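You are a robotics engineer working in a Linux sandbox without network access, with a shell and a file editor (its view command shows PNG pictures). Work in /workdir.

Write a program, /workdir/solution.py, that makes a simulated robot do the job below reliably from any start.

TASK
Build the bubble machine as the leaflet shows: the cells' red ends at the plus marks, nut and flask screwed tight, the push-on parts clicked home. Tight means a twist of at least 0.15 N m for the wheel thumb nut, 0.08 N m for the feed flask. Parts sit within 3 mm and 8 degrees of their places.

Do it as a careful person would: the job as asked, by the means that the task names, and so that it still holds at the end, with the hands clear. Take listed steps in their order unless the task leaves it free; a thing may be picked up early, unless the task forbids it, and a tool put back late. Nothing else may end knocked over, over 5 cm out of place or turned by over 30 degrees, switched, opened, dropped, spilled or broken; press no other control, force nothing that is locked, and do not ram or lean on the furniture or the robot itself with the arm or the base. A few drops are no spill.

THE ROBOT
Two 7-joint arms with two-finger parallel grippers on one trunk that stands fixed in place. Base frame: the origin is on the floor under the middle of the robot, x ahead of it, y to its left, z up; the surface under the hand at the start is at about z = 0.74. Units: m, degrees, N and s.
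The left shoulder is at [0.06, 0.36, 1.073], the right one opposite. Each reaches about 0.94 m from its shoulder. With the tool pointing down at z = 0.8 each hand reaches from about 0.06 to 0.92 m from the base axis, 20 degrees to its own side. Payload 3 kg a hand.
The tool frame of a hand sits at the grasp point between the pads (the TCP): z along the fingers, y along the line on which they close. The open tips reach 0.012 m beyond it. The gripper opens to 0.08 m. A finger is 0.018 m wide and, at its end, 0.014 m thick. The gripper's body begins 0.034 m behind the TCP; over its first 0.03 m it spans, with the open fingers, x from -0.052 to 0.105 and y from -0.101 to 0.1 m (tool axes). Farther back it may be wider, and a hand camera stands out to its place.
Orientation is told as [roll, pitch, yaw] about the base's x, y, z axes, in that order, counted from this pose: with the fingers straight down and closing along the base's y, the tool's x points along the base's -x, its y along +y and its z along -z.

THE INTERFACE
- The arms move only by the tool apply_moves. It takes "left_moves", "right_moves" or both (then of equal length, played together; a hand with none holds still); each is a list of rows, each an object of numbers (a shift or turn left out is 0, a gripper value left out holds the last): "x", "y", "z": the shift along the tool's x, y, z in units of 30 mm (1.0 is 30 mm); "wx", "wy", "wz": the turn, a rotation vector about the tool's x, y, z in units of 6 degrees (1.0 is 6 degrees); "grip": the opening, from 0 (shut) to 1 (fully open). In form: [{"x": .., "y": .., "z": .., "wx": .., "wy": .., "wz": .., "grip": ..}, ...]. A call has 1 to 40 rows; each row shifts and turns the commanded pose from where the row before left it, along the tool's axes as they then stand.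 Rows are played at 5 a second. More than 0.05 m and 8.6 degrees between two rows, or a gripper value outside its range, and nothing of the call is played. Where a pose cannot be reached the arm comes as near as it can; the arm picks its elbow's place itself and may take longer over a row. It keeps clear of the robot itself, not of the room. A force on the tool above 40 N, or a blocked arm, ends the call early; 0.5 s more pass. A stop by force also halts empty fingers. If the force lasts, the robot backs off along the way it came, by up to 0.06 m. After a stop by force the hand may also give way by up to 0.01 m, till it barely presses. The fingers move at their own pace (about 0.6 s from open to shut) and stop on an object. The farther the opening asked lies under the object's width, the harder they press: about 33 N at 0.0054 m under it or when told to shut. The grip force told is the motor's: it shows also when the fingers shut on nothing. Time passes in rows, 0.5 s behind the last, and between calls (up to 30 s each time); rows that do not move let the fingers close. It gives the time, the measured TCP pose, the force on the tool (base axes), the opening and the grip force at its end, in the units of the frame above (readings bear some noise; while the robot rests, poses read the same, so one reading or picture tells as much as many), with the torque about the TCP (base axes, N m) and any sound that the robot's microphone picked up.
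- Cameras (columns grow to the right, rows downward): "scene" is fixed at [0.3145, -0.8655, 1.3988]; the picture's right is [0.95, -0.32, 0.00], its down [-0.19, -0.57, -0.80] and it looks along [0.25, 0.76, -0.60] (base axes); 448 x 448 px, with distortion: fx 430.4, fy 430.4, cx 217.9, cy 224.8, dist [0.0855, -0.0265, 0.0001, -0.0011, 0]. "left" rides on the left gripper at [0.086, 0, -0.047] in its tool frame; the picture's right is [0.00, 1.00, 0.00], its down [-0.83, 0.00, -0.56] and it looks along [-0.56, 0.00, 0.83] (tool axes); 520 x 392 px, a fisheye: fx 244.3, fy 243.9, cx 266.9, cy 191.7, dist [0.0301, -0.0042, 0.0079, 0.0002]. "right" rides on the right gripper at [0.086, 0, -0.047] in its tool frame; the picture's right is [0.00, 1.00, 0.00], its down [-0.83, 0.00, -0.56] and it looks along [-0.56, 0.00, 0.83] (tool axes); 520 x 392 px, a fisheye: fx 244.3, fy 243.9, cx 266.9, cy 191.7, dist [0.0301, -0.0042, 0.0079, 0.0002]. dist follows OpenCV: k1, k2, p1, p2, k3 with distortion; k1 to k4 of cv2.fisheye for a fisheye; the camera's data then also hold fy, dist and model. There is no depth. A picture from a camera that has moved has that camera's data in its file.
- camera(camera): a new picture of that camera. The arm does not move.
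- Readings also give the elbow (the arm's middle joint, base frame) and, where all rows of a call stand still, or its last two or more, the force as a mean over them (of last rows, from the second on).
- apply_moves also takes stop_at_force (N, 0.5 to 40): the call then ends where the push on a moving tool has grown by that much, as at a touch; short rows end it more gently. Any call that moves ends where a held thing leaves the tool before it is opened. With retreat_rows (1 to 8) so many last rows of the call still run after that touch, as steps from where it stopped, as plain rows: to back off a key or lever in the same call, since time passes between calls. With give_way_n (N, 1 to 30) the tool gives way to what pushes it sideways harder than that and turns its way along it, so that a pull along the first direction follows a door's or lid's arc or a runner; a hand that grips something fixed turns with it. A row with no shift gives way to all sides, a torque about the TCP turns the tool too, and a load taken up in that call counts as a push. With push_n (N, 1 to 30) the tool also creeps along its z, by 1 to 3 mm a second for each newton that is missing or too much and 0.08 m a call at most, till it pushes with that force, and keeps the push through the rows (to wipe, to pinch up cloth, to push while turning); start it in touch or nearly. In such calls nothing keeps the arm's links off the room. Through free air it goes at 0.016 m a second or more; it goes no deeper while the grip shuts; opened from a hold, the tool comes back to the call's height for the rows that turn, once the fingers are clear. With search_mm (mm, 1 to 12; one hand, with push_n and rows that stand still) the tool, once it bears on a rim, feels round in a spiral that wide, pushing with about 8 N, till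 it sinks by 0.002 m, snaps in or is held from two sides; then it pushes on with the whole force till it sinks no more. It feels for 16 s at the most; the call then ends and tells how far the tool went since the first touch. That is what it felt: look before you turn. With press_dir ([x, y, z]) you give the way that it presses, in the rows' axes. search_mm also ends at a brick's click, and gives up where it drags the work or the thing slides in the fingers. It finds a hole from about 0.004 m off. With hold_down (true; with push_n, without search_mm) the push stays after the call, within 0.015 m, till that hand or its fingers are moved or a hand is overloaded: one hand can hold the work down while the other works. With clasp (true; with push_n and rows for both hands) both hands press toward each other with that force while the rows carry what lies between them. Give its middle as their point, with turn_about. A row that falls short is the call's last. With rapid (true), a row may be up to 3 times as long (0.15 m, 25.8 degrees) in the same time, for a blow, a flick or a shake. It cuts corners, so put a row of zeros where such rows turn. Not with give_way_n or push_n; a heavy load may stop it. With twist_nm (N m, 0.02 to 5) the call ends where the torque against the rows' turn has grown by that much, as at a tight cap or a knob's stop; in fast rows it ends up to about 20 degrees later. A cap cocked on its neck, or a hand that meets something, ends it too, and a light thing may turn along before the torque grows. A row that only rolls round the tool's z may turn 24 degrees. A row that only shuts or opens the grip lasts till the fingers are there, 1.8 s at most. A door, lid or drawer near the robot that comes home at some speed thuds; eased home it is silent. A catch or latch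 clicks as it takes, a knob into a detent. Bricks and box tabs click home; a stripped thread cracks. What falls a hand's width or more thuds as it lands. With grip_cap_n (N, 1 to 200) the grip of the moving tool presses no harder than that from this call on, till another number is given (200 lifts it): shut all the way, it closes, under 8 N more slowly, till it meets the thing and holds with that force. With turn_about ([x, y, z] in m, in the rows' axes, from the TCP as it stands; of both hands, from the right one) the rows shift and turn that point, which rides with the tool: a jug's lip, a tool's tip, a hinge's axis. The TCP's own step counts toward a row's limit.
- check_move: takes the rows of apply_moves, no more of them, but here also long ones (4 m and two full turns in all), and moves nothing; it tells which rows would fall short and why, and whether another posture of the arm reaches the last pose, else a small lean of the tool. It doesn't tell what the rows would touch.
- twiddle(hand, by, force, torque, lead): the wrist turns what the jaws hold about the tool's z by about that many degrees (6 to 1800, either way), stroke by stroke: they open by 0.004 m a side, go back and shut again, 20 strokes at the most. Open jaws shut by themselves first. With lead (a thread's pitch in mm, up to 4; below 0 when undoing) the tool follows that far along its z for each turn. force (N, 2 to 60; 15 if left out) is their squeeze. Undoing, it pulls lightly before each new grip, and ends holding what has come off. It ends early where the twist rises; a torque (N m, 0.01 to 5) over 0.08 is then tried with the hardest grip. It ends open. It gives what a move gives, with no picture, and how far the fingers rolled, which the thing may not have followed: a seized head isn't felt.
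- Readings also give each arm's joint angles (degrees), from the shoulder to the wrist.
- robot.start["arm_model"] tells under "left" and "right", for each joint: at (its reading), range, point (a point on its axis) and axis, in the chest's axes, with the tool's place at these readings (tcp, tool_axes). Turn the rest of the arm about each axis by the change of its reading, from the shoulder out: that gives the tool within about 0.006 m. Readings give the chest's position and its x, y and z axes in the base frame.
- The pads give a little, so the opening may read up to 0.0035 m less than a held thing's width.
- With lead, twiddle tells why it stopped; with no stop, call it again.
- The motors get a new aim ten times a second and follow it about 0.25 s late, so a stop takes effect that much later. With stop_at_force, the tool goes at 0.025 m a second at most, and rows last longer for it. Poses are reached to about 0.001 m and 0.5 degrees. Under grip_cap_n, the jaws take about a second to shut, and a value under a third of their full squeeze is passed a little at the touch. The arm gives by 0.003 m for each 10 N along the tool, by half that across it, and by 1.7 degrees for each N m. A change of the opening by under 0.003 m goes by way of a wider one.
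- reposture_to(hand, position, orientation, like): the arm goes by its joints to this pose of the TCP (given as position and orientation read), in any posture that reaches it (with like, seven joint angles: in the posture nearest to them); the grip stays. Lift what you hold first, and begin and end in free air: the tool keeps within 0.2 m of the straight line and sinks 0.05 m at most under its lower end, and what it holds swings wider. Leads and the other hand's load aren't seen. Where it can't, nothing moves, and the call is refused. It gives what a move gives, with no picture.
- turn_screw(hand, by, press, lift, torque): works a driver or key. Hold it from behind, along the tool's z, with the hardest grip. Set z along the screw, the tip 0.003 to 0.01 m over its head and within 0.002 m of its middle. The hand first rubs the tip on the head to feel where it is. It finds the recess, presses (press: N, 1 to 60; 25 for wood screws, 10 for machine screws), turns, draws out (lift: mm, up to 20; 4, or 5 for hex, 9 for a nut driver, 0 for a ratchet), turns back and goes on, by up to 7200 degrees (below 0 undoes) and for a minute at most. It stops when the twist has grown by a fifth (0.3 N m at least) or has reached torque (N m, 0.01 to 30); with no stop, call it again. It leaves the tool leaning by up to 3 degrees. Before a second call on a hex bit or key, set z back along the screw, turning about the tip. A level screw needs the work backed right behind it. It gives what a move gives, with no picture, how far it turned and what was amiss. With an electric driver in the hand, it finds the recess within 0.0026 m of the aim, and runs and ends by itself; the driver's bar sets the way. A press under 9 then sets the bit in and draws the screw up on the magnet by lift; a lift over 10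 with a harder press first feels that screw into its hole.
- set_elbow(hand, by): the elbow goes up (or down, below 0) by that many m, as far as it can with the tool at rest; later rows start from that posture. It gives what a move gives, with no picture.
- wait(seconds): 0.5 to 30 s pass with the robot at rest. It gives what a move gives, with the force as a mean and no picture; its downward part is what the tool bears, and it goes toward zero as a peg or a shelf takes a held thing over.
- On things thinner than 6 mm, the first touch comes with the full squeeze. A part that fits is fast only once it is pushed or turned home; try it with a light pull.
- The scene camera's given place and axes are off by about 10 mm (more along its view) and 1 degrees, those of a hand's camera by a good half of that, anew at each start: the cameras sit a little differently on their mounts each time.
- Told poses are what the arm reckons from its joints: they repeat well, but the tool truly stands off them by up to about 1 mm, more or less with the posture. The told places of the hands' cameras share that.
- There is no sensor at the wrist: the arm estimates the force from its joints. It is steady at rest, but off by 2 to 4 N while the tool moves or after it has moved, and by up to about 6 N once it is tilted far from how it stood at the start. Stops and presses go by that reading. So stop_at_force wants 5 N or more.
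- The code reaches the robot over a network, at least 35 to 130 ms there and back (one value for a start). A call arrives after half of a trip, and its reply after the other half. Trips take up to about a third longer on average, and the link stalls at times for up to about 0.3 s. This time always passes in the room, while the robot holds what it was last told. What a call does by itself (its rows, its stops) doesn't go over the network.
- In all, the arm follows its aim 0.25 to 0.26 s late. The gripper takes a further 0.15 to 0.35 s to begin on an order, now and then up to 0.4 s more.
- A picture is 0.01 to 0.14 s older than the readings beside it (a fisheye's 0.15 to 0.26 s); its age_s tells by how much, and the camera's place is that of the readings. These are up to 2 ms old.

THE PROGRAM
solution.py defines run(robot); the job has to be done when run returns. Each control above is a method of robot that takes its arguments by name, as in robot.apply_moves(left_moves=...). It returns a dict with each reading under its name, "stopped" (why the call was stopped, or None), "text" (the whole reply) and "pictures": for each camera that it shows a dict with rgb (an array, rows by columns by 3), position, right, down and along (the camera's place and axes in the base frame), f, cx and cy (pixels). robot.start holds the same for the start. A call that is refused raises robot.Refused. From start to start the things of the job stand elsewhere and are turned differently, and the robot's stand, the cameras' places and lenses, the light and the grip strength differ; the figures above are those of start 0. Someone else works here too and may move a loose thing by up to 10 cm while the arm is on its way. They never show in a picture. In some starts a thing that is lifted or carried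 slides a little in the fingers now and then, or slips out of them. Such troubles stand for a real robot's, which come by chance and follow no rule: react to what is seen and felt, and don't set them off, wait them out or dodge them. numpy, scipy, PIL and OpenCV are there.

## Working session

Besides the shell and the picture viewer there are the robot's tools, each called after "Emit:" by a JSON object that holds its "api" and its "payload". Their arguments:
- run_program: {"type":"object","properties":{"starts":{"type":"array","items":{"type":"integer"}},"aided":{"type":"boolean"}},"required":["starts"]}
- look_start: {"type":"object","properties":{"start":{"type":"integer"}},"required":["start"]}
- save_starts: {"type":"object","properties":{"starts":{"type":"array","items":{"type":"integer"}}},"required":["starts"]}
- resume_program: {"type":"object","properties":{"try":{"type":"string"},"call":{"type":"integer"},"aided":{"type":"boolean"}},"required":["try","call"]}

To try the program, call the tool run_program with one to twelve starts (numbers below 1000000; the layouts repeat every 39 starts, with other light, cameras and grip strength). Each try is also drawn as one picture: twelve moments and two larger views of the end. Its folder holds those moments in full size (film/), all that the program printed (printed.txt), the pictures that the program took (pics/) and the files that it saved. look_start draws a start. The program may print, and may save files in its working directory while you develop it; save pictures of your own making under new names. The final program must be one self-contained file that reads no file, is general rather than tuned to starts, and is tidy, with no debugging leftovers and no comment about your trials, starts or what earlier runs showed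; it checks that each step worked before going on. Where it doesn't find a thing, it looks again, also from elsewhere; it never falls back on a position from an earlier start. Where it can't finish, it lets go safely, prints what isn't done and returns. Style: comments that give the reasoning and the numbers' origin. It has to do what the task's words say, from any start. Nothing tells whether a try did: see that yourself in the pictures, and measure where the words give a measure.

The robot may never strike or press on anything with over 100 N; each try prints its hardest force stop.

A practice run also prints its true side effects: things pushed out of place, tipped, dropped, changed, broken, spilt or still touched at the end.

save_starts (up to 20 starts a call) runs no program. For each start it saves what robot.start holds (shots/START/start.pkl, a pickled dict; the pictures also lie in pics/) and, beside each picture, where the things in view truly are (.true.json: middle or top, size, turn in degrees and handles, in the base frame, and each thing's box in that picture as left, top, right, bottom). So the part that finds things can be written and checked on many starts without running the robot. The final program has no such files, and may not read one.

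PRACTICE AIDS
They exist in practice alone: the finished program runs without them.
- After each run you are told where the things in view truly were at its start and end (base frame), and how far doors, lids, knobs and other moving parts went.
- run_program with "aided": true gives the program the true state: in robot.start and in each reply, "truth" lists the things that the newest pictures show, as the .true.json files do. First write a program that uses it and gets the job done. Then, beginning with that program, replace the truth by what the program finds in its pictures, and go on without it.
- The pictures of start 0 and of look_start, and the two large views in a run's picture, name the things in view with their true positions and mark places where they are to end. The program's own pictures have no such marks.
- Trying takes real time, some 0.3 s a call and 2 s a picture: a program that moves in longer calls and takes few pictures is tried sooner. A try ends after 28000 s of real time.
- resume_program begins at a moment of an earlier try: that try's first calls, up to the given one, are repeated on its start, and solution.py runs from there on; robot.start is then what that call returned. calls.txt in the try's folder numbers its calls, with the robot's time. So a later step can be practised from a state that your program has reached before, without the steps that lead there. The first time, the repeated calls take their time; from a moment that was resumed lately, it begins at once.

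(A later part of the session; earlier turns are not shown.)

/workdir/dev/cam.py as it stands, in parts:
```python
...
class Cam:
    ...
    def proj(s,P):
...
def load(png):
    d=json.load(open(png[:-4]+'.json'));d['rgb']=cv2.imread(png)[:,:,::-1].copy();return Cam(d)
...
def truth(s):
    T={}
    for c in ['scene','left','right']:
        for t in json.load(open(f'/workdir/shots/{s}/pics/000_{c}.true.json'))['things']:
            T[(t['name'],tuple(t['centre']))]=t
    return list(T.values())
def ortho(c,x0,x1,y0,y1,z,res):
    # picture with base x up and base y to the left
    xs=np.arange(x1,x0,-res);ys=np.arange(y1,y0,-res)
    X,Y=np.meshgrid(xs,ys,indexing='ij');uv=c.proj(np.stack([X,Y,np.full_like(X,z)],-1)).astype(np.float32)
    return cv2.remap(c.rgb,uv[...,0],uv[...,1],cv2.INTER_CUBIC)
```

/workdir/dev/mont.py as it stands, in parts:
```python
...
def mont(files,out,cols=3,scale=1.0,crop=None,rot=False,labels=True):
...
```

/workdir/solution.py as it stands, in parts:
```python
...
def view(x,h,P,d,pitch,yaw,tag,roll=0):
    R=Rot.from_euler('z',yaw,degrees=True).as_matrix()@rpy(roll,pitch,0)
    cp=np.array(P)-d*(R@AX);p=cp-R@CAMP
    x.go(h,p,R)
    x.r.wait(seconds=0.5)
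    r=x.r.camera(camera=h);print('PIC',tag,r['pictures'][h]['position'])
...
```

View /workdir/v/a.png

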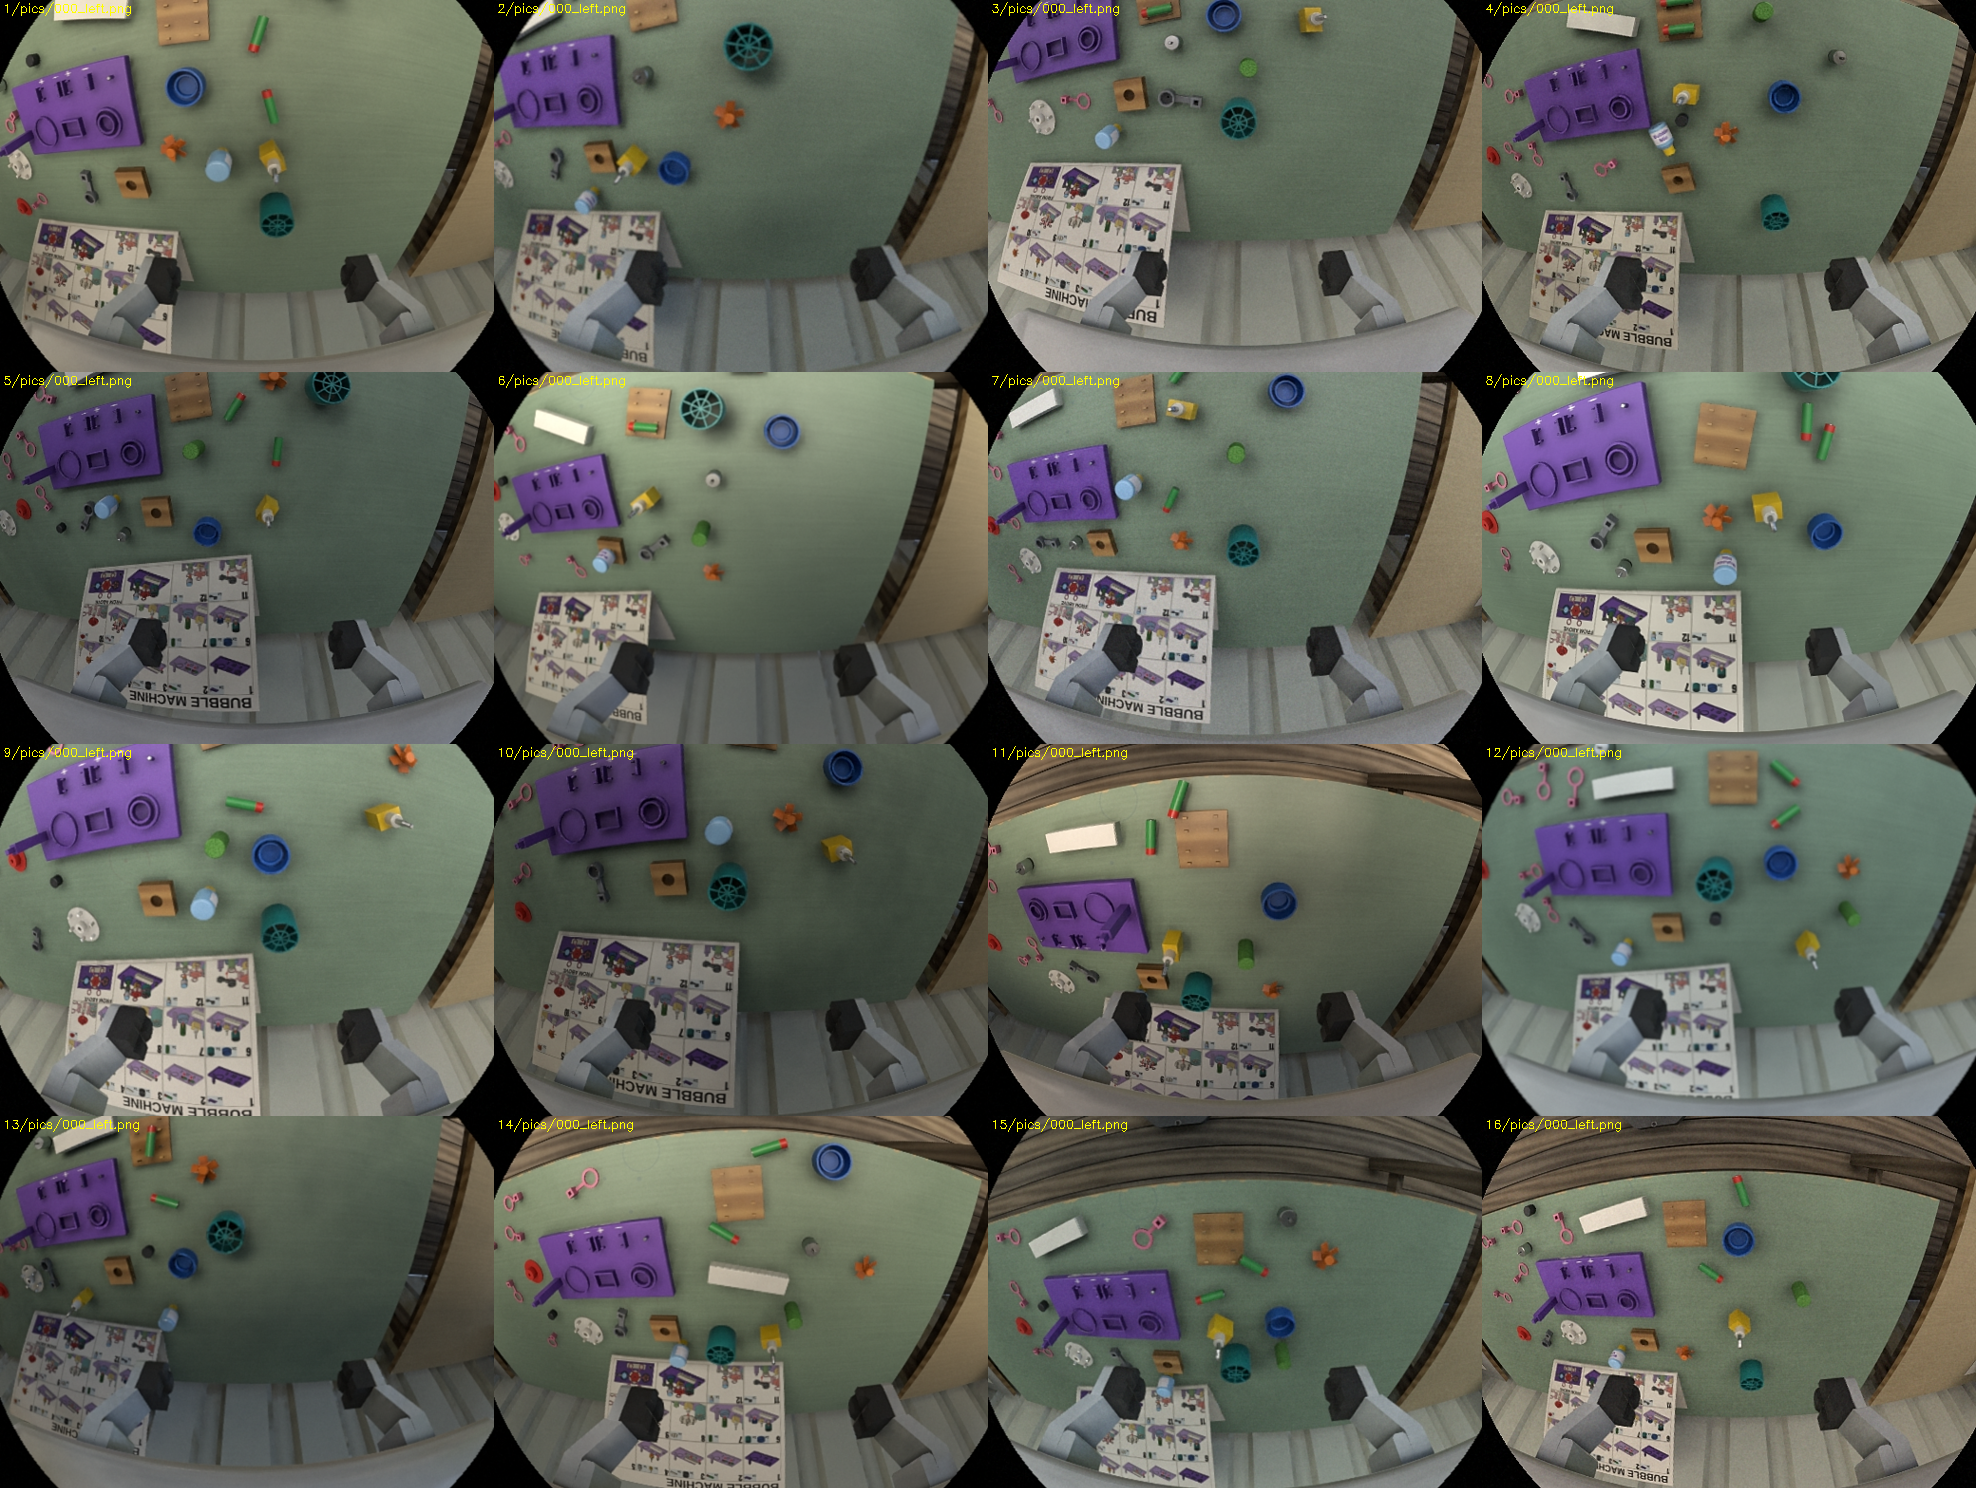

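```bash
mkdir -p /workdir/src; cd /workdir/src; cat > 10_geometry.py <<'E'
# ---------------------------------------------------------------- geometry

MM = 0.001
UP = np.array([0.0, 0.0, 1.0])
HAND_DOWN = np.diag([-1.0, 1.0, -1.0])      # the tool's axes at roll = pitch = yaw = 0


def frame(at=(0, 0, 0), axes=None):
    """A pose as a 4 x 4 matrix."""
    pose = np.eye(4)
    pose[:3, 3] = at
    if axes is not None:
        pose[:3, :3] = axes
    return pose


def turn(axis, degrees):
    """The rotation by so many degrees about "x", "y" or "z"."""
    i = "xyz".index(axis)
    j, k = (i + 1) % 3, (i + 2) % 3
    c, s = math.cos(math.radians(degrees)), math.sin(math.radians(degrees))
    matrix = np.eye(3)
    matrix[j, j], matrix[j, k], matrix[k, j], matrix[k, k] = c, -s, s, c
    return matrix


def upright(x, y, z, yaw=0.0):
    return frame((x, y, z), turn("z", yaw))


def inverse(pose):
    return frame(-pose[:3, :3].T @ pose[:3, 3], pose[:3, :3].T)


def carry(pose, points):
    """Points given in the frame of a pose, told in the frame outside it."""
    return np.asarray(points) @ pose[:3, :3].T + pose[:3, 3]


def shifted(pose, by):
    return frame(pose[:3, 3] + by, pose[:3, :3])


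def raised(pose, height):
    return shifted(pose, height * UP)


def nudge(step):
    """The pose for six numbers: a shift and a rotation vector."""
    return frame(step[:3], Rotation.from_rotvec(step[3:6]).as_matrix())


def twist_of(pose):
    return np.r_[pose[:3, 3], Rotation.from_matrix(pose[:3, :3]).as_rotvec()]


def gap(a, b):
    """How far two poses are apart: metres and degrees."""
    cosine = (np.trace(a[:3, :3].T @ b[:3, :3]) - 1) / 2
    return float(np.linalg.norm(a[:3, 3] - b[:3, 3])), math.degrees(math.acos(min(1.0, max(-1.0, cosine))))


def yaw_of(pose):
    return math.degrees(math.atan2(pose[1, 0], pose[0, 0]))


def lean_of(pose):
    return math.degrees(math.acos(min(1.0, max(-1.0, pose[2, 2]))))


def wrap(degrees, period=360.0):
    return (degrees + period / 2) % period - period / 2


def unit(vectors):
    vectors = np.asarray(vectors, float)
    return vectors / np.maximum(np.linalg.norm(vectors, axis=-1, keepdims=True), 1e-12)
E
cat > 00_head.py <<'E'
import itertools
import math

import cv2
import numpy as np
from scipy.spatial.transform import Rotation
E
cat > 20_shapes.py <<'E'
# ---------------------------------------------------------------- shapes

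def block(paint, x, y, z, yaw=0.0, roll=0.0):
    """A box, given by its (low, high) spans in mm; it rolls about its own middle and yaws about the origin."""
    spans = np.array([x, y, z], float) * MM
    return dict(paint=paint, half=(spans[:, 1] - spans[:, 0]) / 2,
                middle=turn("z", yaw) @ spans.mean(axis=1), axes=turn("z", yaw) @ turn("x", roll))


def lathe(paint, outline, x=0.0, y=0.0):
    """A turned piece: a closed outline of (radius, height) in mm about an upright axis through x, y."""
    return dict(paint=paint, outline=np.array(outline, float) * MM, axis=np.array([x, y, 0.0]) * MM)


def rod(paint, radius, low, high, x=0.0, y=0.0):
    return lathe(paint, [(0, low), (radius, low), (radius, high), (0, high)], x, y)


def tube(paint, bore, radius, low, high, x=0.0, y=0.0):
    return lathe(paint, [(bore, low), (radius, low), (radius, high), (bore, high)], x, y)


def square_tube(paint, inner, outer, low, high, x=0.0, y=0.0):
    """Four walls; inner and outer are the half widths along x and y."""
    z = (low, high)
    return ([block(paint, sorted((x + s * inner[0], x + s * outer[0])), (y - outer[1], y + outer[1]), z)
             for s in (-1, 1)]
            + [block(paint, (x - inner[0], x + inner[0]), sorted((y + s * inner[1], y + s * outer[1])), z)
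               for s in (-1, 1)])


class Shape:
    """A rigid thing made of boxes and turned pieces: it can be hit by rays and lists its edges."""

    EDGE_STEP = 1.5 * MM        # about 3 px in a close look, so that neighbouring samples are independent

    def __init__(self, *pieces):
        self.boxes = [p for p in pieces if "half" in p]
        self.lathes = [p for p in pieces if "outline" in p]
        # A band is one side of an outline, swept about its axis: x, y, r0, z0, r1, z1.
        bands, self.band_paints = [], []
        for piece in self.lathes:
            for a, b in zip(piece["outline"], np.roll(piece["outline"], -1, axis=0)):
                if a[0] > 0 or b[0] > 0:
                    bands.append([*piece["axis"][:2], *a, *b])
                    self.band_paints.append(piece["paint"])
        self.bands = np.array(bands).reshape(-1, 6)
        self.paints = [p["paint"] for p in self.boxes] + self.band_paints
        self.crease_points, self.crease_ways = self._creases()
        self.low, self.high = self.crease_points.min(axis=0), self.crease_points.max(axis=0)
        self.middle = (self.low + self.high) / 2
        self.radius = float(np.linalg.norm(self.crease_points - self.middle, axis=1).max()) + MM

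    def _spread(self, length):
        count = max(2, int(length / self.EDGE_STEP + 0.37))
        return (np.arange(count) + 0.5) / count

    def _creases(self):
        points, ways = [], []
        for box in self.boxes:
            for i in range(3):
                along = 2 * self._spread(2 * box["half"][i]) - 1
                for signs in itertools.product((-1, 1), repeat=2):
                    local = np.tile(np.insert(np.array(signs, float), i, 0), (len(along), 1))
                    local[:, i] = along
                    points.append(box["middle"] + (local * box["half"]) @ box["axes"].T)
                    ways.append(np.tile(box["axes"][:, i], (len(along), 1)))
        for piece in self.lathes:
            for radius, z in piece["outline"]:
                if radius > 0:
                    a = 2 * np.pi * self._spread(2 * np.pi * radius)
                    points.append(piece["axis"] + np.c_[radius * np.cos(a), radius * np.sin(a), np.full(len(a), z)])
                    ways.append(np.c_[-np.sin(a), np.cos(a), np.zeros(len(a))])
        return np.concatenate(points), np.concatenate(ways)

    def edges(self, eye):
        """Points and directions of all creases, and of the round sides' outlines as seen from the eye."""
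        points, ways = [self.crease_points], [self.crease_ways]
        for x, y, r0, z0, r1, z1 in self.bands:
            if abs(z1 - z0) < MM:
                continue
            away = math.hypot(eye[0] - x, eye[1] - y)
            radius_at_eye = r0 + (r1 - r0) * (eye[2] - z0) / (z1 - z0)
            if away <= abs(radius_at_eye):
                continue
            share = self._spread(abs(z1 - z0))[:, None]
            for side in (-1, 1):
                a = math.atan2(eye[1] - y, eye[0] - x) + side * math.acos(radius_at_eye / away)
                start = np.array([x + r0 * math.cos(a), y + r0 * math.sin(a), z0])
                end = np.array([x + r1 * math.cos(a), y + r1 * math.sin(a), z1])
                points.append(start + share * (end - start))
                ways.append(np.tile(unit(end - start), (len(share), 1)))
        return np.concatenate(points), np.concatenate(ways)

    def cast(self, eye, rays):
        """For unit rays from the eye: the distance to the first hit, the piece hit and its normal."""
        depth, piece, normal = np.full(len(rays), np.inf), np.full(len(rays), -1), np.zeros((len(rays), 3))

        def aimed_at(middle, radius):
            to = middle - eye
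            return np.flatnonzero(rays @ to >= math.sqrt(to @ to - radius ** 2) if to @ to > radius ** 2
                                  else np.ones(len(rays), bool))

        def keep(which, t, index, normals):
            nearer = (t > 0) & (t < depth[which])
            depth[which[nearer]], piece[which[nearer]], normal[which[nearer]] = t[nearer], index, normals[nearer]

        with np.errstate(divide="ignore", invalid="ignore"):
            for index, box in enumerate(self.boxes):
                which = aimed_at(box["middle"], np.linalg.norm(box["half"]))
                if len(which):
                    start, way = (eye - box["middle"]) @ box["axes"], rays[which] @ box["axes"]
                    a, b = (-box["half"] - start) / way, (box["half"] - start) / way
                    enter, leave = np.minimum(a, b), np.maximum(a, b).min(axis=1)
                    keep(which, np.where(enter.max(axis=1) < leave, enter.max(axis=1), -1), index,
                         box["axes"].T[enter.argmax(axis=1)])
            for index, (x, y, r0, z0, r1, z1) in enumerate(self.bands, len(self.boxes)):
                which = aimed_at(np.array([x, y, (z0 + z1) / 2]), math.hypot(max(r0, r1), (z1 - z0) / 2))
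                if not len(which):
                    continue
                start, way = eye - (x, y, z0), rays[which]
                if z0 == z1:
                    t = -start[2] / way[:, 2]
                    r = np.hypot(start[0] + t * way[:, 0], start[1] + t * way[:, 1])
                    keep(which, np.where((r - r0) * (r - r1) <= 0, t, -1), index, np.tile(UP, (len(which), 1)))
                    continue
                slope = (r1 - r0) / (z1 - z0)
                r = r0 + slope * start[2]
                a = way[:, 0] ** 2 + way[:, 1] ** 2 - (slope * way[:, 2]) ** 2
                b = way[:, :2] @ start[:2] - r * slope * way[:, 2]
                root = np.sqrt(b * b - a * (start[:2] @ start[:2] - r * r))
                for t in ((-b - root) / a, (-b + root) / a):
                    hit = start + t[:, None] * way
                    keep(which, np.where(hit[:, 2] * (hit[:, 2] - (z1 - z0)) <= 0, t, -1), index,
                         unit(np.c_[unit(hit[:, :2]), np.full(len(t), -slope)]))
        return depth, piece, normal
E
cd ../dev; python3 - <<'E'
from cam import *
import glob
fs=sorted(glob.glob('../runs/004_start0/pics/*right.png'))[1:]
# colour samples
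c=load(fs[1]);o=ortho(c,.45,.7,-.3,.05,.755,.00025);cv2.imwrite('../v/a.png',o[:,:,::-1])
E
sed -n 1,200p ../runs/004_start0/printed.txt | grep -n "left" | head -3
```

```text
1:t=2.0 left [0.4991, 0.4502, 1.0496] [-0.1, -0.1, -0.1] err [-0.9  0.2 -0.4] F [0.2, 0.3, 0.7] w 0.0799 0.2 None []
55:t=87.7 left [0.5094, -0.0505, 0.9356] [0.1, 0.0, 0.0] err [ 0.5 -0.5 -0.4] F [1.0, 1.3, -0.7] w 0.0799 0.1 None []
57:t=90.8 left [0.6185, -0.0494, 0.9128] [0.0, 34.0, 0.1] err [-0.3  0.6 -0.1] F [2.2, 0.0, -1.1] w 0.0799 0.0 None []
```

View /workdir/v/a.png

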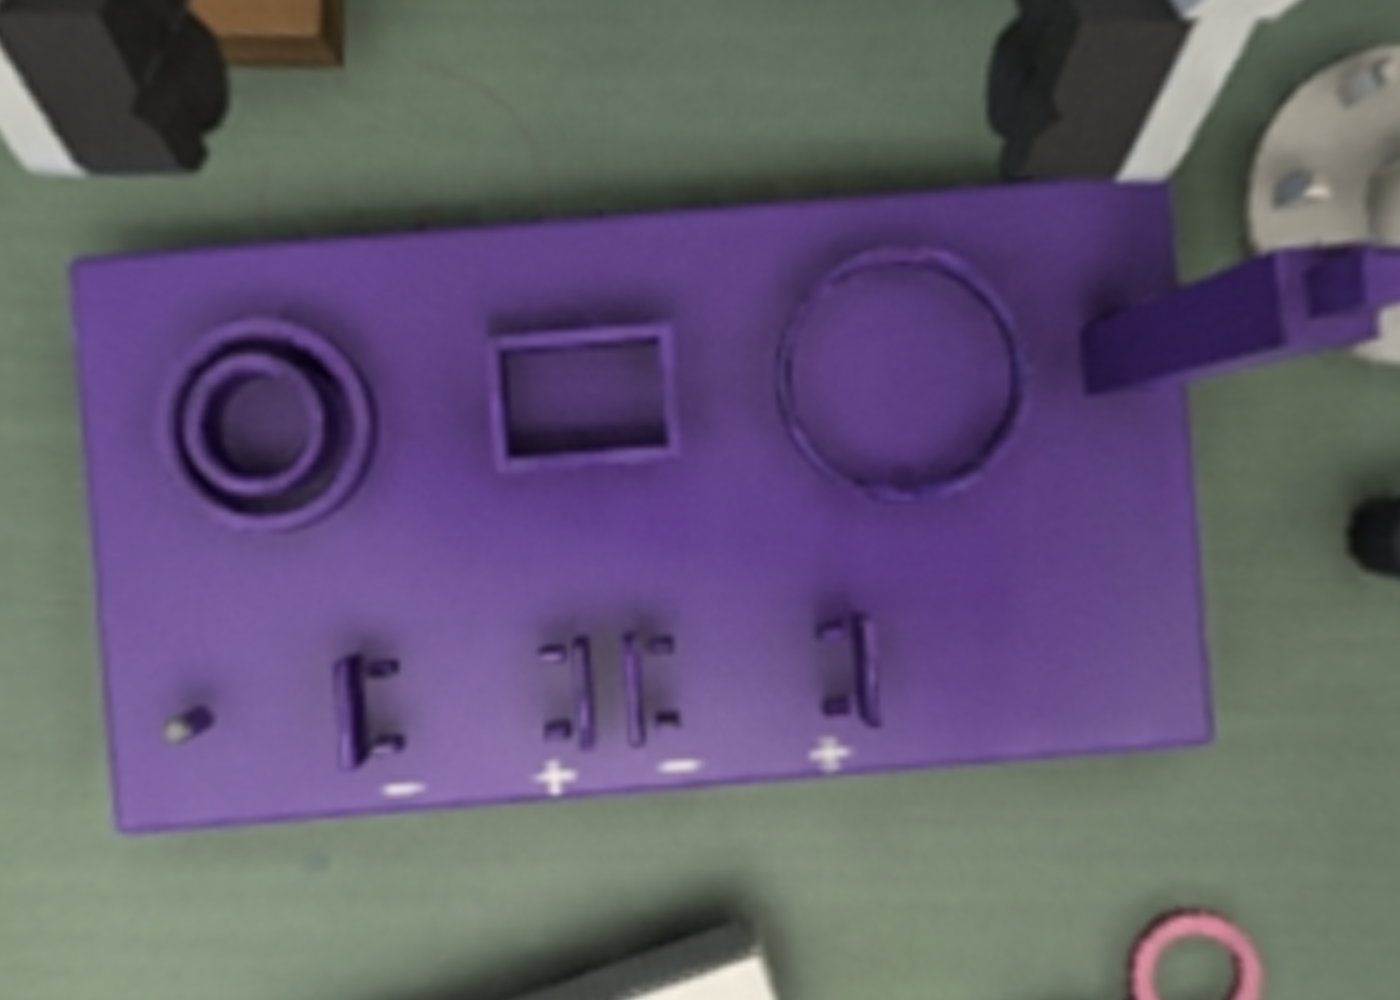

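```bash
cd /workdir/dev; df -h /workdir | tail -1; python3 - <<'E'
from cam import *
import glob
# colour samples relative to the table, from the start pictures
import collections
S=collections.defaultdict(list)
for s in range(39):
  for h in ('left','right'):
    c=load(f'../shots/{s}/pics/000_{h}.png');im=cv2.blur(c.rgb.astype(np.float32),(3,3))
    T=truth(s);b=[t for t in T if t['name']=='machine base'][0]['centre']
    P=np.array([[x,y,.74] for x in np.arange(b[0]-.15,b[0]+.2,.01) for y in np.arange(b[1]-.5,b[1]+.5,.01)])
    uv=c.proj(P).round().astype(int);ok=(uv[:,0]>40)&(uv[:,0]<480)&(uv[:,1]>0)&(uv[:,1]<260)
    tab=np.median(im[uv[ok,1],uv[ok,0]],0);S['table'].append(np.r_[np.log(tab/tab[1]),tab[1]])
    for t in T:
        if t['name'] in('bubble wand','wheel hub'): continue
        p=np.array(t['centre']);
        if t['name']=='machine base': p[2]=.757
        if t['name']=='wheel gearbox': p[2]=.76
        u,v=c.proj(p).round().astype(int)
        if 60<u<460 and 5<v<250: 
            q=np.log((im[v,u]+1)/(tab+1));S[t['name']].append(np.r_[q-q.mean(),q.mean()])
for k,v in S.items():
    v=np.array(v);print(k,len(v),np.percentile(v,10,0).round(2),np.median(v,0).round(2),np.percentile(v,90,0).round(2))
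E
```

```text
/dev/vda        252G  1.5G   80G   2% /
table 78 [-0.13  0.   -0.16 86.57] [-7.0000e-02  0.0000e+00 -1.2000e-01  1.0606e+02] [-1.0000e-02  0.0000e+00 -7.0000e-02  1.1887e+02]
machine base 72 [ 0.01 -0.48  0.36 -0.19] [ 0.03 -0.44  0.41 -0.04] [ 0.04 -0.37  0.44  0.06]
battery cell 64 [-0.28  0.12 -0.14 -0.47] [-0.2   0.32 -0.11 -0.23] [-0.02  0.4  -0.06 -0.01]
wheel gearbox 41 [ 0.15 -0.02 -1.2  -0.48] [ 0.59  0.31 -0.92 -0.06] [ 0.74  0.45 -0.15  0.27]
drip dish 39 [-0.8  -0.13  0.44 -0.95] [-0.62 -0.06  0.65 -0.7 ] [-0.31  0.01  0.82 -0.23]
foam wick 32 [-0.05  0.31 -0.33 -0.73] [-0.03  0.33 -0.31 -0.39] [-0.01  0.36 -0.24 -0.13]
fan motor 42 [-0.01 -0.06 -0.01 -0.39] [ 0.03 -0.04  0.01 -0.09] [0.05 0.02 0.02 0.41]
battery cover 50 [ 0.04 -0.07 -0.02  0.63] [ 0.05 -0.06 -0.    0.74] [ 0.07 -0.03  0.01  0.87]
speed knob 37 [-0.03 -0.07 -0.02 -1.04] [ 0.02 -0.05  0.03 -0.7 ] [ 0.04  0.03  0.05 -0.28]
```

```bash
cd /workdir/src; cat > 30_paints.py <<'E'
# Colours as the logarithm of red, green and blue over those of the table top, read off the parts' upper faces.
PAINTS = {
    "table": (0.0, 0.0, 0.0),
    "purple": (-0.01, -0.48, 0.37),
    "green": (-0.43, 0.09, -0.34),
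    "red": (0.5, -1.0, -1.0),
    "yellow": (0.6, 0.33, -1.0),
    "blue": (-1.0, -0.45, 0.2),
    "olive": (-0.3, 0.05, -0.6),
    "steel": (-0.06, -0.13, -0.05),
    "white": (0.72, 0.6, 0.68),
    "black": (-0.9, -0.97, -0.85),
    "pink": (0.72, -0.05, 0.3),
    "teal": (-1.0, -0.05, 0.0),
    "orange": (0.7, -0.1, -0.7),
    "wood": (0.4, 0.0, -0.4),
    "grey": (-0.3, -0.37, -0.2),
    "sky": (0.3, 0.4, 0.68),
}
E
cat > 40_view.py <<'E'
# ---------------------------------------------------------------- pictures

TABLE_Z = 0.74


class Lens:
    """The fisheye of a hand camera (OpenCV's model) and the way it sits on the tool."""

    def __init__(self, picture):
        self.focal = np.array([picture["f"], picture["fy"]], float)
        self.centre = np.array([picture["cx"], picture["cy"]], float)
        self.angles = np.linspace(0, 1.6, 3201)
        self.radii = self.angles * np.polyval([*np.array(picture["dist"])[3::-1], 1.0], self.angles ** 2)
        self.error = np.eye(4)          # the true camera in the told camera's frame

    def project(self, local):
        off_axis = np.hypot(local[..., 0], local[..., 1]) + 1e-12
        radius = np.interp(np.arctan2(off_axis, local[..., 2]), self.angles, self.radii)
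        return self.centre + self.focal * local[..., :2] * (radius / off_axis)[..., None]

    def rays(self, pixels):
        flat = (pixels - self.centre) / self.focal
        radius = np.linalg.norm(flat, axis=-1, keepdims=True) + 1e-12
        angle = np.interp(radius, self.radii, self.angles)
        return np.concatenate([flat / radius * np.sin(angle), np.cos(angle)], axis=-1)


class View:
    """One picture of a hand camera, with the place it was taken from."""

    def __init__(self, picture, lens):
        self.lens = lens
        self.rgb = np.asarray(picture["rgb"], np.float32)
        u, _, vt = np.linalg.svd(np.array([picture["right"], picture["down"], picture["along"]], float).T)
        self.told = frame(picture["position"], u @ vt)

    @property
    def pose(self):
        return self.told @ self.lens.error

    def project(self, points):
        return self.lens.project(carry(inverse(self.pose), points))

    def rays(self, pixels):
        return self.lens.rays(pixels) @ self.pose[:3, :3].T

    def shows(self, pixels, margin=4):
        """Whether pixels lie in the picture and inside the lens's circle (1.12 rad off the axis)."""
        size = np.array(self.rgb.shape[1::-1])
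        return (((pixels > margin) & (pixels < size - 1 - margin)).all(axis=-1)
                & (np.linalg.norm((pixels - self.lens.centre) / self.lens.focal, axis=-1) < 1.12))

    def sample(self, pixels, image=None):
        grid = np.asarray(pixels, np.float32).reshape(len(pixels), -1, 2)
        values = cv2.remap(self.rgb if image is None else image, grid, None, cv2.INTER_CUBIC,
                           borderMode=cv2.BORDER_REPLICATE)
        return values.reshape(np.shape(pixels)[:-1] + (-1,))


def cast_scene(bodies, eye, rays):
    """What rays meet among (shape, pose) bodies on the table: distance, body, colour and the face's normal."""
    with np.errstate(divide="ignore"):
        depth = np.where(rays[:, 2] < 0, (TABLE_Z - 3 * MM - eye[2]) / rays[:, 2], np.inf)
    owner, colour, normal = np.full(len(rays), -1), np.zeros((len(rays), 3)), np.tile(UP, (len(rays), 1))
    for index, (shape, pose) in enumerate(bodies):
        to = carry(pose, shape.middle) - eye
        reach = to @ to - shape.radius ** 2
        which = np.flatnonzero(rays @ to >= math.sqrt(reach)) if reach > 0 else np.arange(len(rays))
        if len(which):
            t, piece, n = shape.cast(carry(inverse(pose), eye), rays[which] @ pose[:3, :3])
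            nearer = t < depth[which]
            which = which[nearer]
            depth[which], owner[which], normal[which] = t[nearer], index, n[nearer] @ pose[:3, :3].T
            colour[which] = np.array([PAINTS[p] for p in shape.paints])[piece[nearer]]
    return depth, owner, colour, normal


def hue_first(log_colour):
    """Log colours with the brightness cut to a quarter, since shade changes it far more than the hue."""
    return log_colour - 0.75 * log_colour.mean(axis=-1, keepdims=True)


class Edges:
    """The visible edges of one body in one view, and where the picture shows them."""

    def __init__(self, view, shape, pose, others=()):
        eye = view.pose[:3, 3]
        points, ways = shape.edges(carry(inverse(pose), eye))
        world = carry(pose, points)
        pixels = view.project(world)
        along = view.project(world + MM * ways @ pose[:3, :3].T) - pixels
        bodies = [(shape, pose), *others]
        distance = np.linalg.norm(world - eye, axis=1)
        seen = np.flatnonzero(view.shows(pixels) & (np.linalg.norm(along, axis=1) > 0.15))
        seen = seen[cast_scene(bodies, eye, unit(world[seen] - eye))[0] > distance[seen] - 0.3 * MM]
        across = unit(along[seen]) @ np.array([[0.0, 1.0], [-1.0, 0.0]])
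        sides = [cast_scene(bodies, eye, view.rays(pixels[seen] + s * across)) for s in (-0.8, 0.8)]
        (depth_a, _, colour_a, normal_a), (depth_b, _, colour_b, normal_b) = sides
        # Light comes mostly from above: upright faces are darker, and so is what lies deeper behind an edge.
        shade = 0.45 * (abs(normal_b[:, 2]) - abs(normal_a[:, 2]))
        self.plain = (colour_a == colour_b).all(axis=1)
        behind = np.clip((np.minimum(depth_a, 9) - np.minimum(depth_b, 9)) / (3 * MM), -1, 1)
        shade += np.where(self.plain & (abs(behind) == 1), 0.25 * behind, 0)
        expected = hue_first(colour_b - colour_a + shade[:, None])
        keep = np.linalg.norm(expected, axis=1) > 0.06
        self.view, self.points, self.pixels = view, points[seen][keep], pixels[seen][keep]
        self.index = seen[keep]
        self.across, self.expected, self.plain = across[keep], expected[keep], self.plain[keep]
        self.found, self.trust = self.pixels, np.zeros(len(self.pixels))

    def search(self, pose, reach):
        """Looks across each edge, up to reach pixels from where the pose puts it, for the expected step."""
        if not len(self.points):
            return
        pixels = self.view.project(carry(pose, self.points))
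        steps = np.arange(-reach - 2, reach + 2.01, 0.5)
        line = pixels[:, None] + steps[:, None] * self.across[:, None]
        along = self.across[:, None, ::-1] * (0.8, -0.8)
        profile = np.maximum(self.view.sample(np.stack([line - along, line, line + along], axis=2)).mean(axis=2), 0)
        slope = np.linalg.norm(profile[:, 2:] - profile[:, :-2], axis=2)[:, 2:-2]
        logs = hue_first(np.log(profile + 10))
        agree = np.einsum("nsc,nc->ns", logs[:, 6:] - logs[:, :-6], self.expected)
        agree = np.clip(1.6 * agree / (self.expected ** 2).sum(axis=1, keepdims=True), 0, 1)[:, 1:-1]
        left, middle, right = slope[:, :-2], slope[:, 1:-1], slope[:, 2:]
        steps = steps[4:-4]
        merit = (agree ** 2 * np.sqrt(middle) * ((middle >= left) & (middle > right))
                 * np.exp(-0.5 * (steps / reach) ** 2))
        best = np.arange(len(merit)), merit.argmax(axis=1)
        bend = np.minimum(left[best] - 2 * middle[best] + right[best], -1e-6)
        offset = steps[best[1]] + np.clip(0.25 * (left[best] - right[best]) / bend, -0.25, 0.25)
        self.found = pixels + offset[:, None] * self.across
        self.trust = (agree[best] * np.clip(middle[best] / 12, 0, 1) * (merit[best] > 0)
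                      * np.where(self.plain, 0.3 * (reach < 3), 1.0))

    def misses(self, pose, camera=None):
        """How many pixels each edge lies from the step found for it."""
        to_camera = inverse(self.view.pose if camera is None else camera) @ pose
        return ((self.view.lens.project(carry(to_camera, self.points)) - self.found) * self.across).sum(axis=1)
E
cd ../dev; cat > lib.py <<'E'
import glob,os,json,pickle,sys
def loadsrc(upto='99'):
    g={}
    for f in sorted(glob.glob('/workdir/src/*.py')):
        if os.path.basename(f)[:2]<=upto: exec(compile(open(f).read(),f,'exec'),g)
    return g
E
cat > meas.py <<'E'
from lib import *
globals().update(loadsrc('49'))
import cam as C
def pic(f):
    d=json.load(open(f[:-4]+'.json'));d['rgb']=cv2.imread(f)[:,:,::-1].copy();return d
def fingermask(v,px):
    return (px[:,1]>250)&((px[:,0]<215)|(px[:,0]>335))|(px[:,1]>345)
def fitdims(views,build,dims,free,pose,posefree=(0,1,5),lens=False,jitter=0,reaches=(8,5,3,2,1.5,1.5),others=(),verbose=True,prior=3.0,mask=fingermask):
    dims=dict(dims);lenses=list({id(v.lens):v.lens for v in views}.values()) if lens else []
    for v in views:
        if not hasattr(v,'told0'): v.told0=v.told.copy();v.jit=np.zeros(6)
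    for reach in reaches:
        sh=build(dims);E=[Edges(v,sh,pose,others) for v in views]
        for e in E:
            e.search(pose,reach)
            if mask: e.trust*=~mask(e.view,e.pixels)
        r=np.concatenate([e.misses(pose) for e in E]);tr=np.concatenate([e.trust for e in E]);J=[];pw=[];pr=[]
        eps=1e-6
        for k in free:
            d=dict(dims);d[k]+=1e-4;s2=build(d);col=[]
            for e in E:
                p0=e.points;P=s2.edges(carry(inverse(pose),e.view.pose[:3,3]))[0]
                e.points=P[e.index];col.append(e.misses(pose));e.points=p0
            c=(np.concatenate(col)-r)/1e-4;c[abs(c)>50]=0
            J.append(c);pw.append(1/prior);pr.append(0)
        for i in posefree:
            st=np.zeros(6);st[i]=eps;J.append((np.concatenate([e.misses(pose@nudge(st)) for e in E])-r)/eps);pw.append(1);pr.append(0)
        for L in lenses:
            for i in range(6):
                st=np.zeros(6);st[i]=eps
                J.append((np.concatenate([e.misses(pose,e.view.pose@nudge(st) if e.view.lens is L else None) for e in E])-r)/eps);pw.append(1/(.006 if i<3 else .015));pr.append(twist_of(L.error)[i])
        if jitter:
            for v in views:
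                for i in range(6):
                    st=np.zeros(6);st[i]=eps
                    J.append((np.concatenate([e.misses(pose,v.pose@nudge(st) if e.view is v else None) for e in E])-r)/eps);pw.append(jitter/(.0004 if i<3 else .001));pr.append(v.jit[i])
        J=np.array(J).T;pw=np.array(pw);pr=np.array(pr);x=np.zeros(J.shape[1])
        for it in range(8):
            rr=r+J@x;sc=max(0.4,reach/3*(1 if it<3 else .6));w=tr/(1+(rr/sc)**2)**2/(1.0**2)
            H=J.T@(J*w[:,None])+np.diag(pw**2);x=-np.linalg.solve(H,J.T@(w*r)+pw**2*pr)
        sd=np.sqrt(np.diag(np.linalg.inv(H)));i=0
        for k in free: dims[k]+=x[i];i+=1
        st=np.zeros(6);st[list(posefree)]=x[i:i+len(posefree)];i+=len(posefree);pose=pose@nudge(st)
        for L in lenses: L.error=L.error@nudge(x[i:i+6]);i+=6
        if jitter:
            for v in views: v.jit=v.jit+x[i:i+6];v.told=v.told0@nudge(v.jit);i+=6
    if verbose:
        print('rms',np.sqrt((tr*np.minimum(rr**2,1)).sum()/tr.sum()).round(2),'n',tr.sum().round(),'/',len(tr),'pose',pose[:3,3].round(4),round(yaw_of(pose),2),round(lean_of(pose),2))
        print('  ',', '.join(f'{k}={dims[k]:.2f}({sd[i]:.2f})' for i,k in enumerate(free)))
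        for L in lenses: t=twist_of(L.error);print('   lens',(t[:3]*1e3).round(2),np.degrees(t[3:]).round(2))
    return dims,pose,E
def draw(E,pose,out,scale=4,cols=3,size=None,gain=1.3,at=None,raw=False):
    ims=[]
    for e in E:
        if not len(e.points): continue
        px=e.view.project(carry(pose,e.points));c=(px.min(0)+px.max(0))/2 if at is None else e.view.project(carry(pose,np.array(at)*MM))
        w=size or (np.ptp(px,axis=0).max()+16);k=scale*150/w
        M=np.array([[-k,0,k*c[0]+75*scale],[0,-k,k*c[1]+75*scale]])
        im=cv2.warpAffine(np.clip(e.view.rgb[:,:,::-1]*gain,0,255).astype(np.uint8),M,(int(150*scale),int(150*scale)),flags=cv2.INTER_CUBIC)
        if raw: ims.append(im.copy())
        for p,t in zip(px@M[:,:2].T+M[:,2],e.trust): cv2.circle(im,(int(p[0]*8),int(p[1]*8)),9,(0,255,255) if t>.1 else (0,0,255),-1,cv2.LINE_AA,3)
        ims.append(im)
    from mont import mont
    if out: mont(ims,out,cols)
    return ims
E
cat > m1.py <<'E'
from meas import *
import time
fs=sorted(glob.glob('../runs/004_start0/pics/*right.png'))[1:]
L=Lens(pic(fs[0]));V=[View(pic(f),L) for f in fs]
L.error=nudge(np.array([-.005,0,0,0,0,0]))
def plate(d): return Shape(block('purple',(-d['L'],d['L']),(-d['W'],d['W']),(0,d['H'])),block('purple',(d['px']-d['pw'],d['px']+d['pw']),(d['py']-d['pw'],d['py']+d['pw']),(d['H'],d['ph'])))
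d=dict(L=133.5,W=70,H=15,px=118,py=28,pw=8,ph=93);pose=upright(.575,-.117,.74,-85)
t=time.time()
d,pose,E=fitdims(V[:7],plate,d,['H','px','py','ph'],pose,lens=True,reaches=(15,12,8,5,3))
d,pose,E=fitdims(V[:7],plate,d,list(d),pose,lens=True,reaches=(5,3,2,2))
d,pose,E=fitdims(V[:7],plate,d,list(d),pose,lens=True,reaches=(3,2,2),jitter=1)
print(time.time()-t,[(v.jit*1e3).round(1) for v in V[:7]])
draw(E[:6],pose,'../v/a.png')
for v in V[7:13]:
    fitdims([v],plate,d,[],pose,reaches=(8,5,3,2))
pickle.dump(L.error,open('L004r.pkl','wb'))
E
python3 m1.py
```

```text
rms 0.35 n 3443.0 / 5066 pose [ 0.5759 -0.1175  0.74  ] -84.89 0.0
   H=18.28(0.19), px=115.48(0.16), py=24.94(0.09), ph=91.00(0.32)
   lens [-5.63  1.75  3.95] [ 0.08 -0.25 -0.45]
rms 0.35 n 3621.0 / 5110 pose [ 0.5758 -0.1175  0.74  ] -84.89 0.0
   L=134.69(0.68), W=70.53(0.36), H=18.36(0.19), px=116.65(0.60), py=25.24(0.16), pw=8.02(0.06), ph=91.60(0.53)
   lens [-5.75  1.74  2.  ] [ 0.07 -0.23 -0.45]
rms 0.3 n 3588.0 / 5022 pose [ 0.5759 -0.1174  0.74  ] -84.77 0.0
   L=133.53(1.28), W=69.81(0.67), H=18.18(0.76), px=115.80(1.12), py=24.90(0.26), pw=7.97(0.09), ph=90.65(1.14)
   lens [-5.93  1.11  4.16] [-0.05 -0.17 -0.55]
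1.4607527256011963 [array([ 0. , -0.4, -0.4,  0.1,  0.2, -0.3]), array([ 0.1,  0.3, -0.1, -0.4,  0. ,  0.1]), array([-0.1,  0. ,  0.1, -0. , -0.2,  0. ]), array([ 0. , -0.1,  0.3, -0.2, -0.1, -0.2]), array([ 0.1,  0.1,  0.3,  0.1, -0.3, -0. ]), array([-0.2, -0. ,  0.1,  0.2, -0.3, -0.1]), array([ 0.1,  0.1, -0.2,  0.2,  0.7,  0.5])]
rms 0.37 n 344.0 / 675 pose [ 0.5753 -0.1171  0.74  ] -84.76 0.0
   
rms 0.27 n 344.0 / 632 pose [ 0.5761 -0.1173  0.74  ] -84.79 0.0
   
rms 0.23 n 468.0 / 645 pose [ 0.5761 -0.1179  0.74  ] -84.7 0.0
   
rms 0.27 n 477.0 / 731 pose [ 0.5756 -0.1174  0.74  ] -84.74 0.0
   
rms 0.31 n 510.0 / 582 pose [ 0.5747 -0.118   0.74  ] -84.8 0.0
   
rms 0.39 n 500.0 / 714 pose [ 0.5754 -0.1178  0.74  ] -84.7 0.0
   
```

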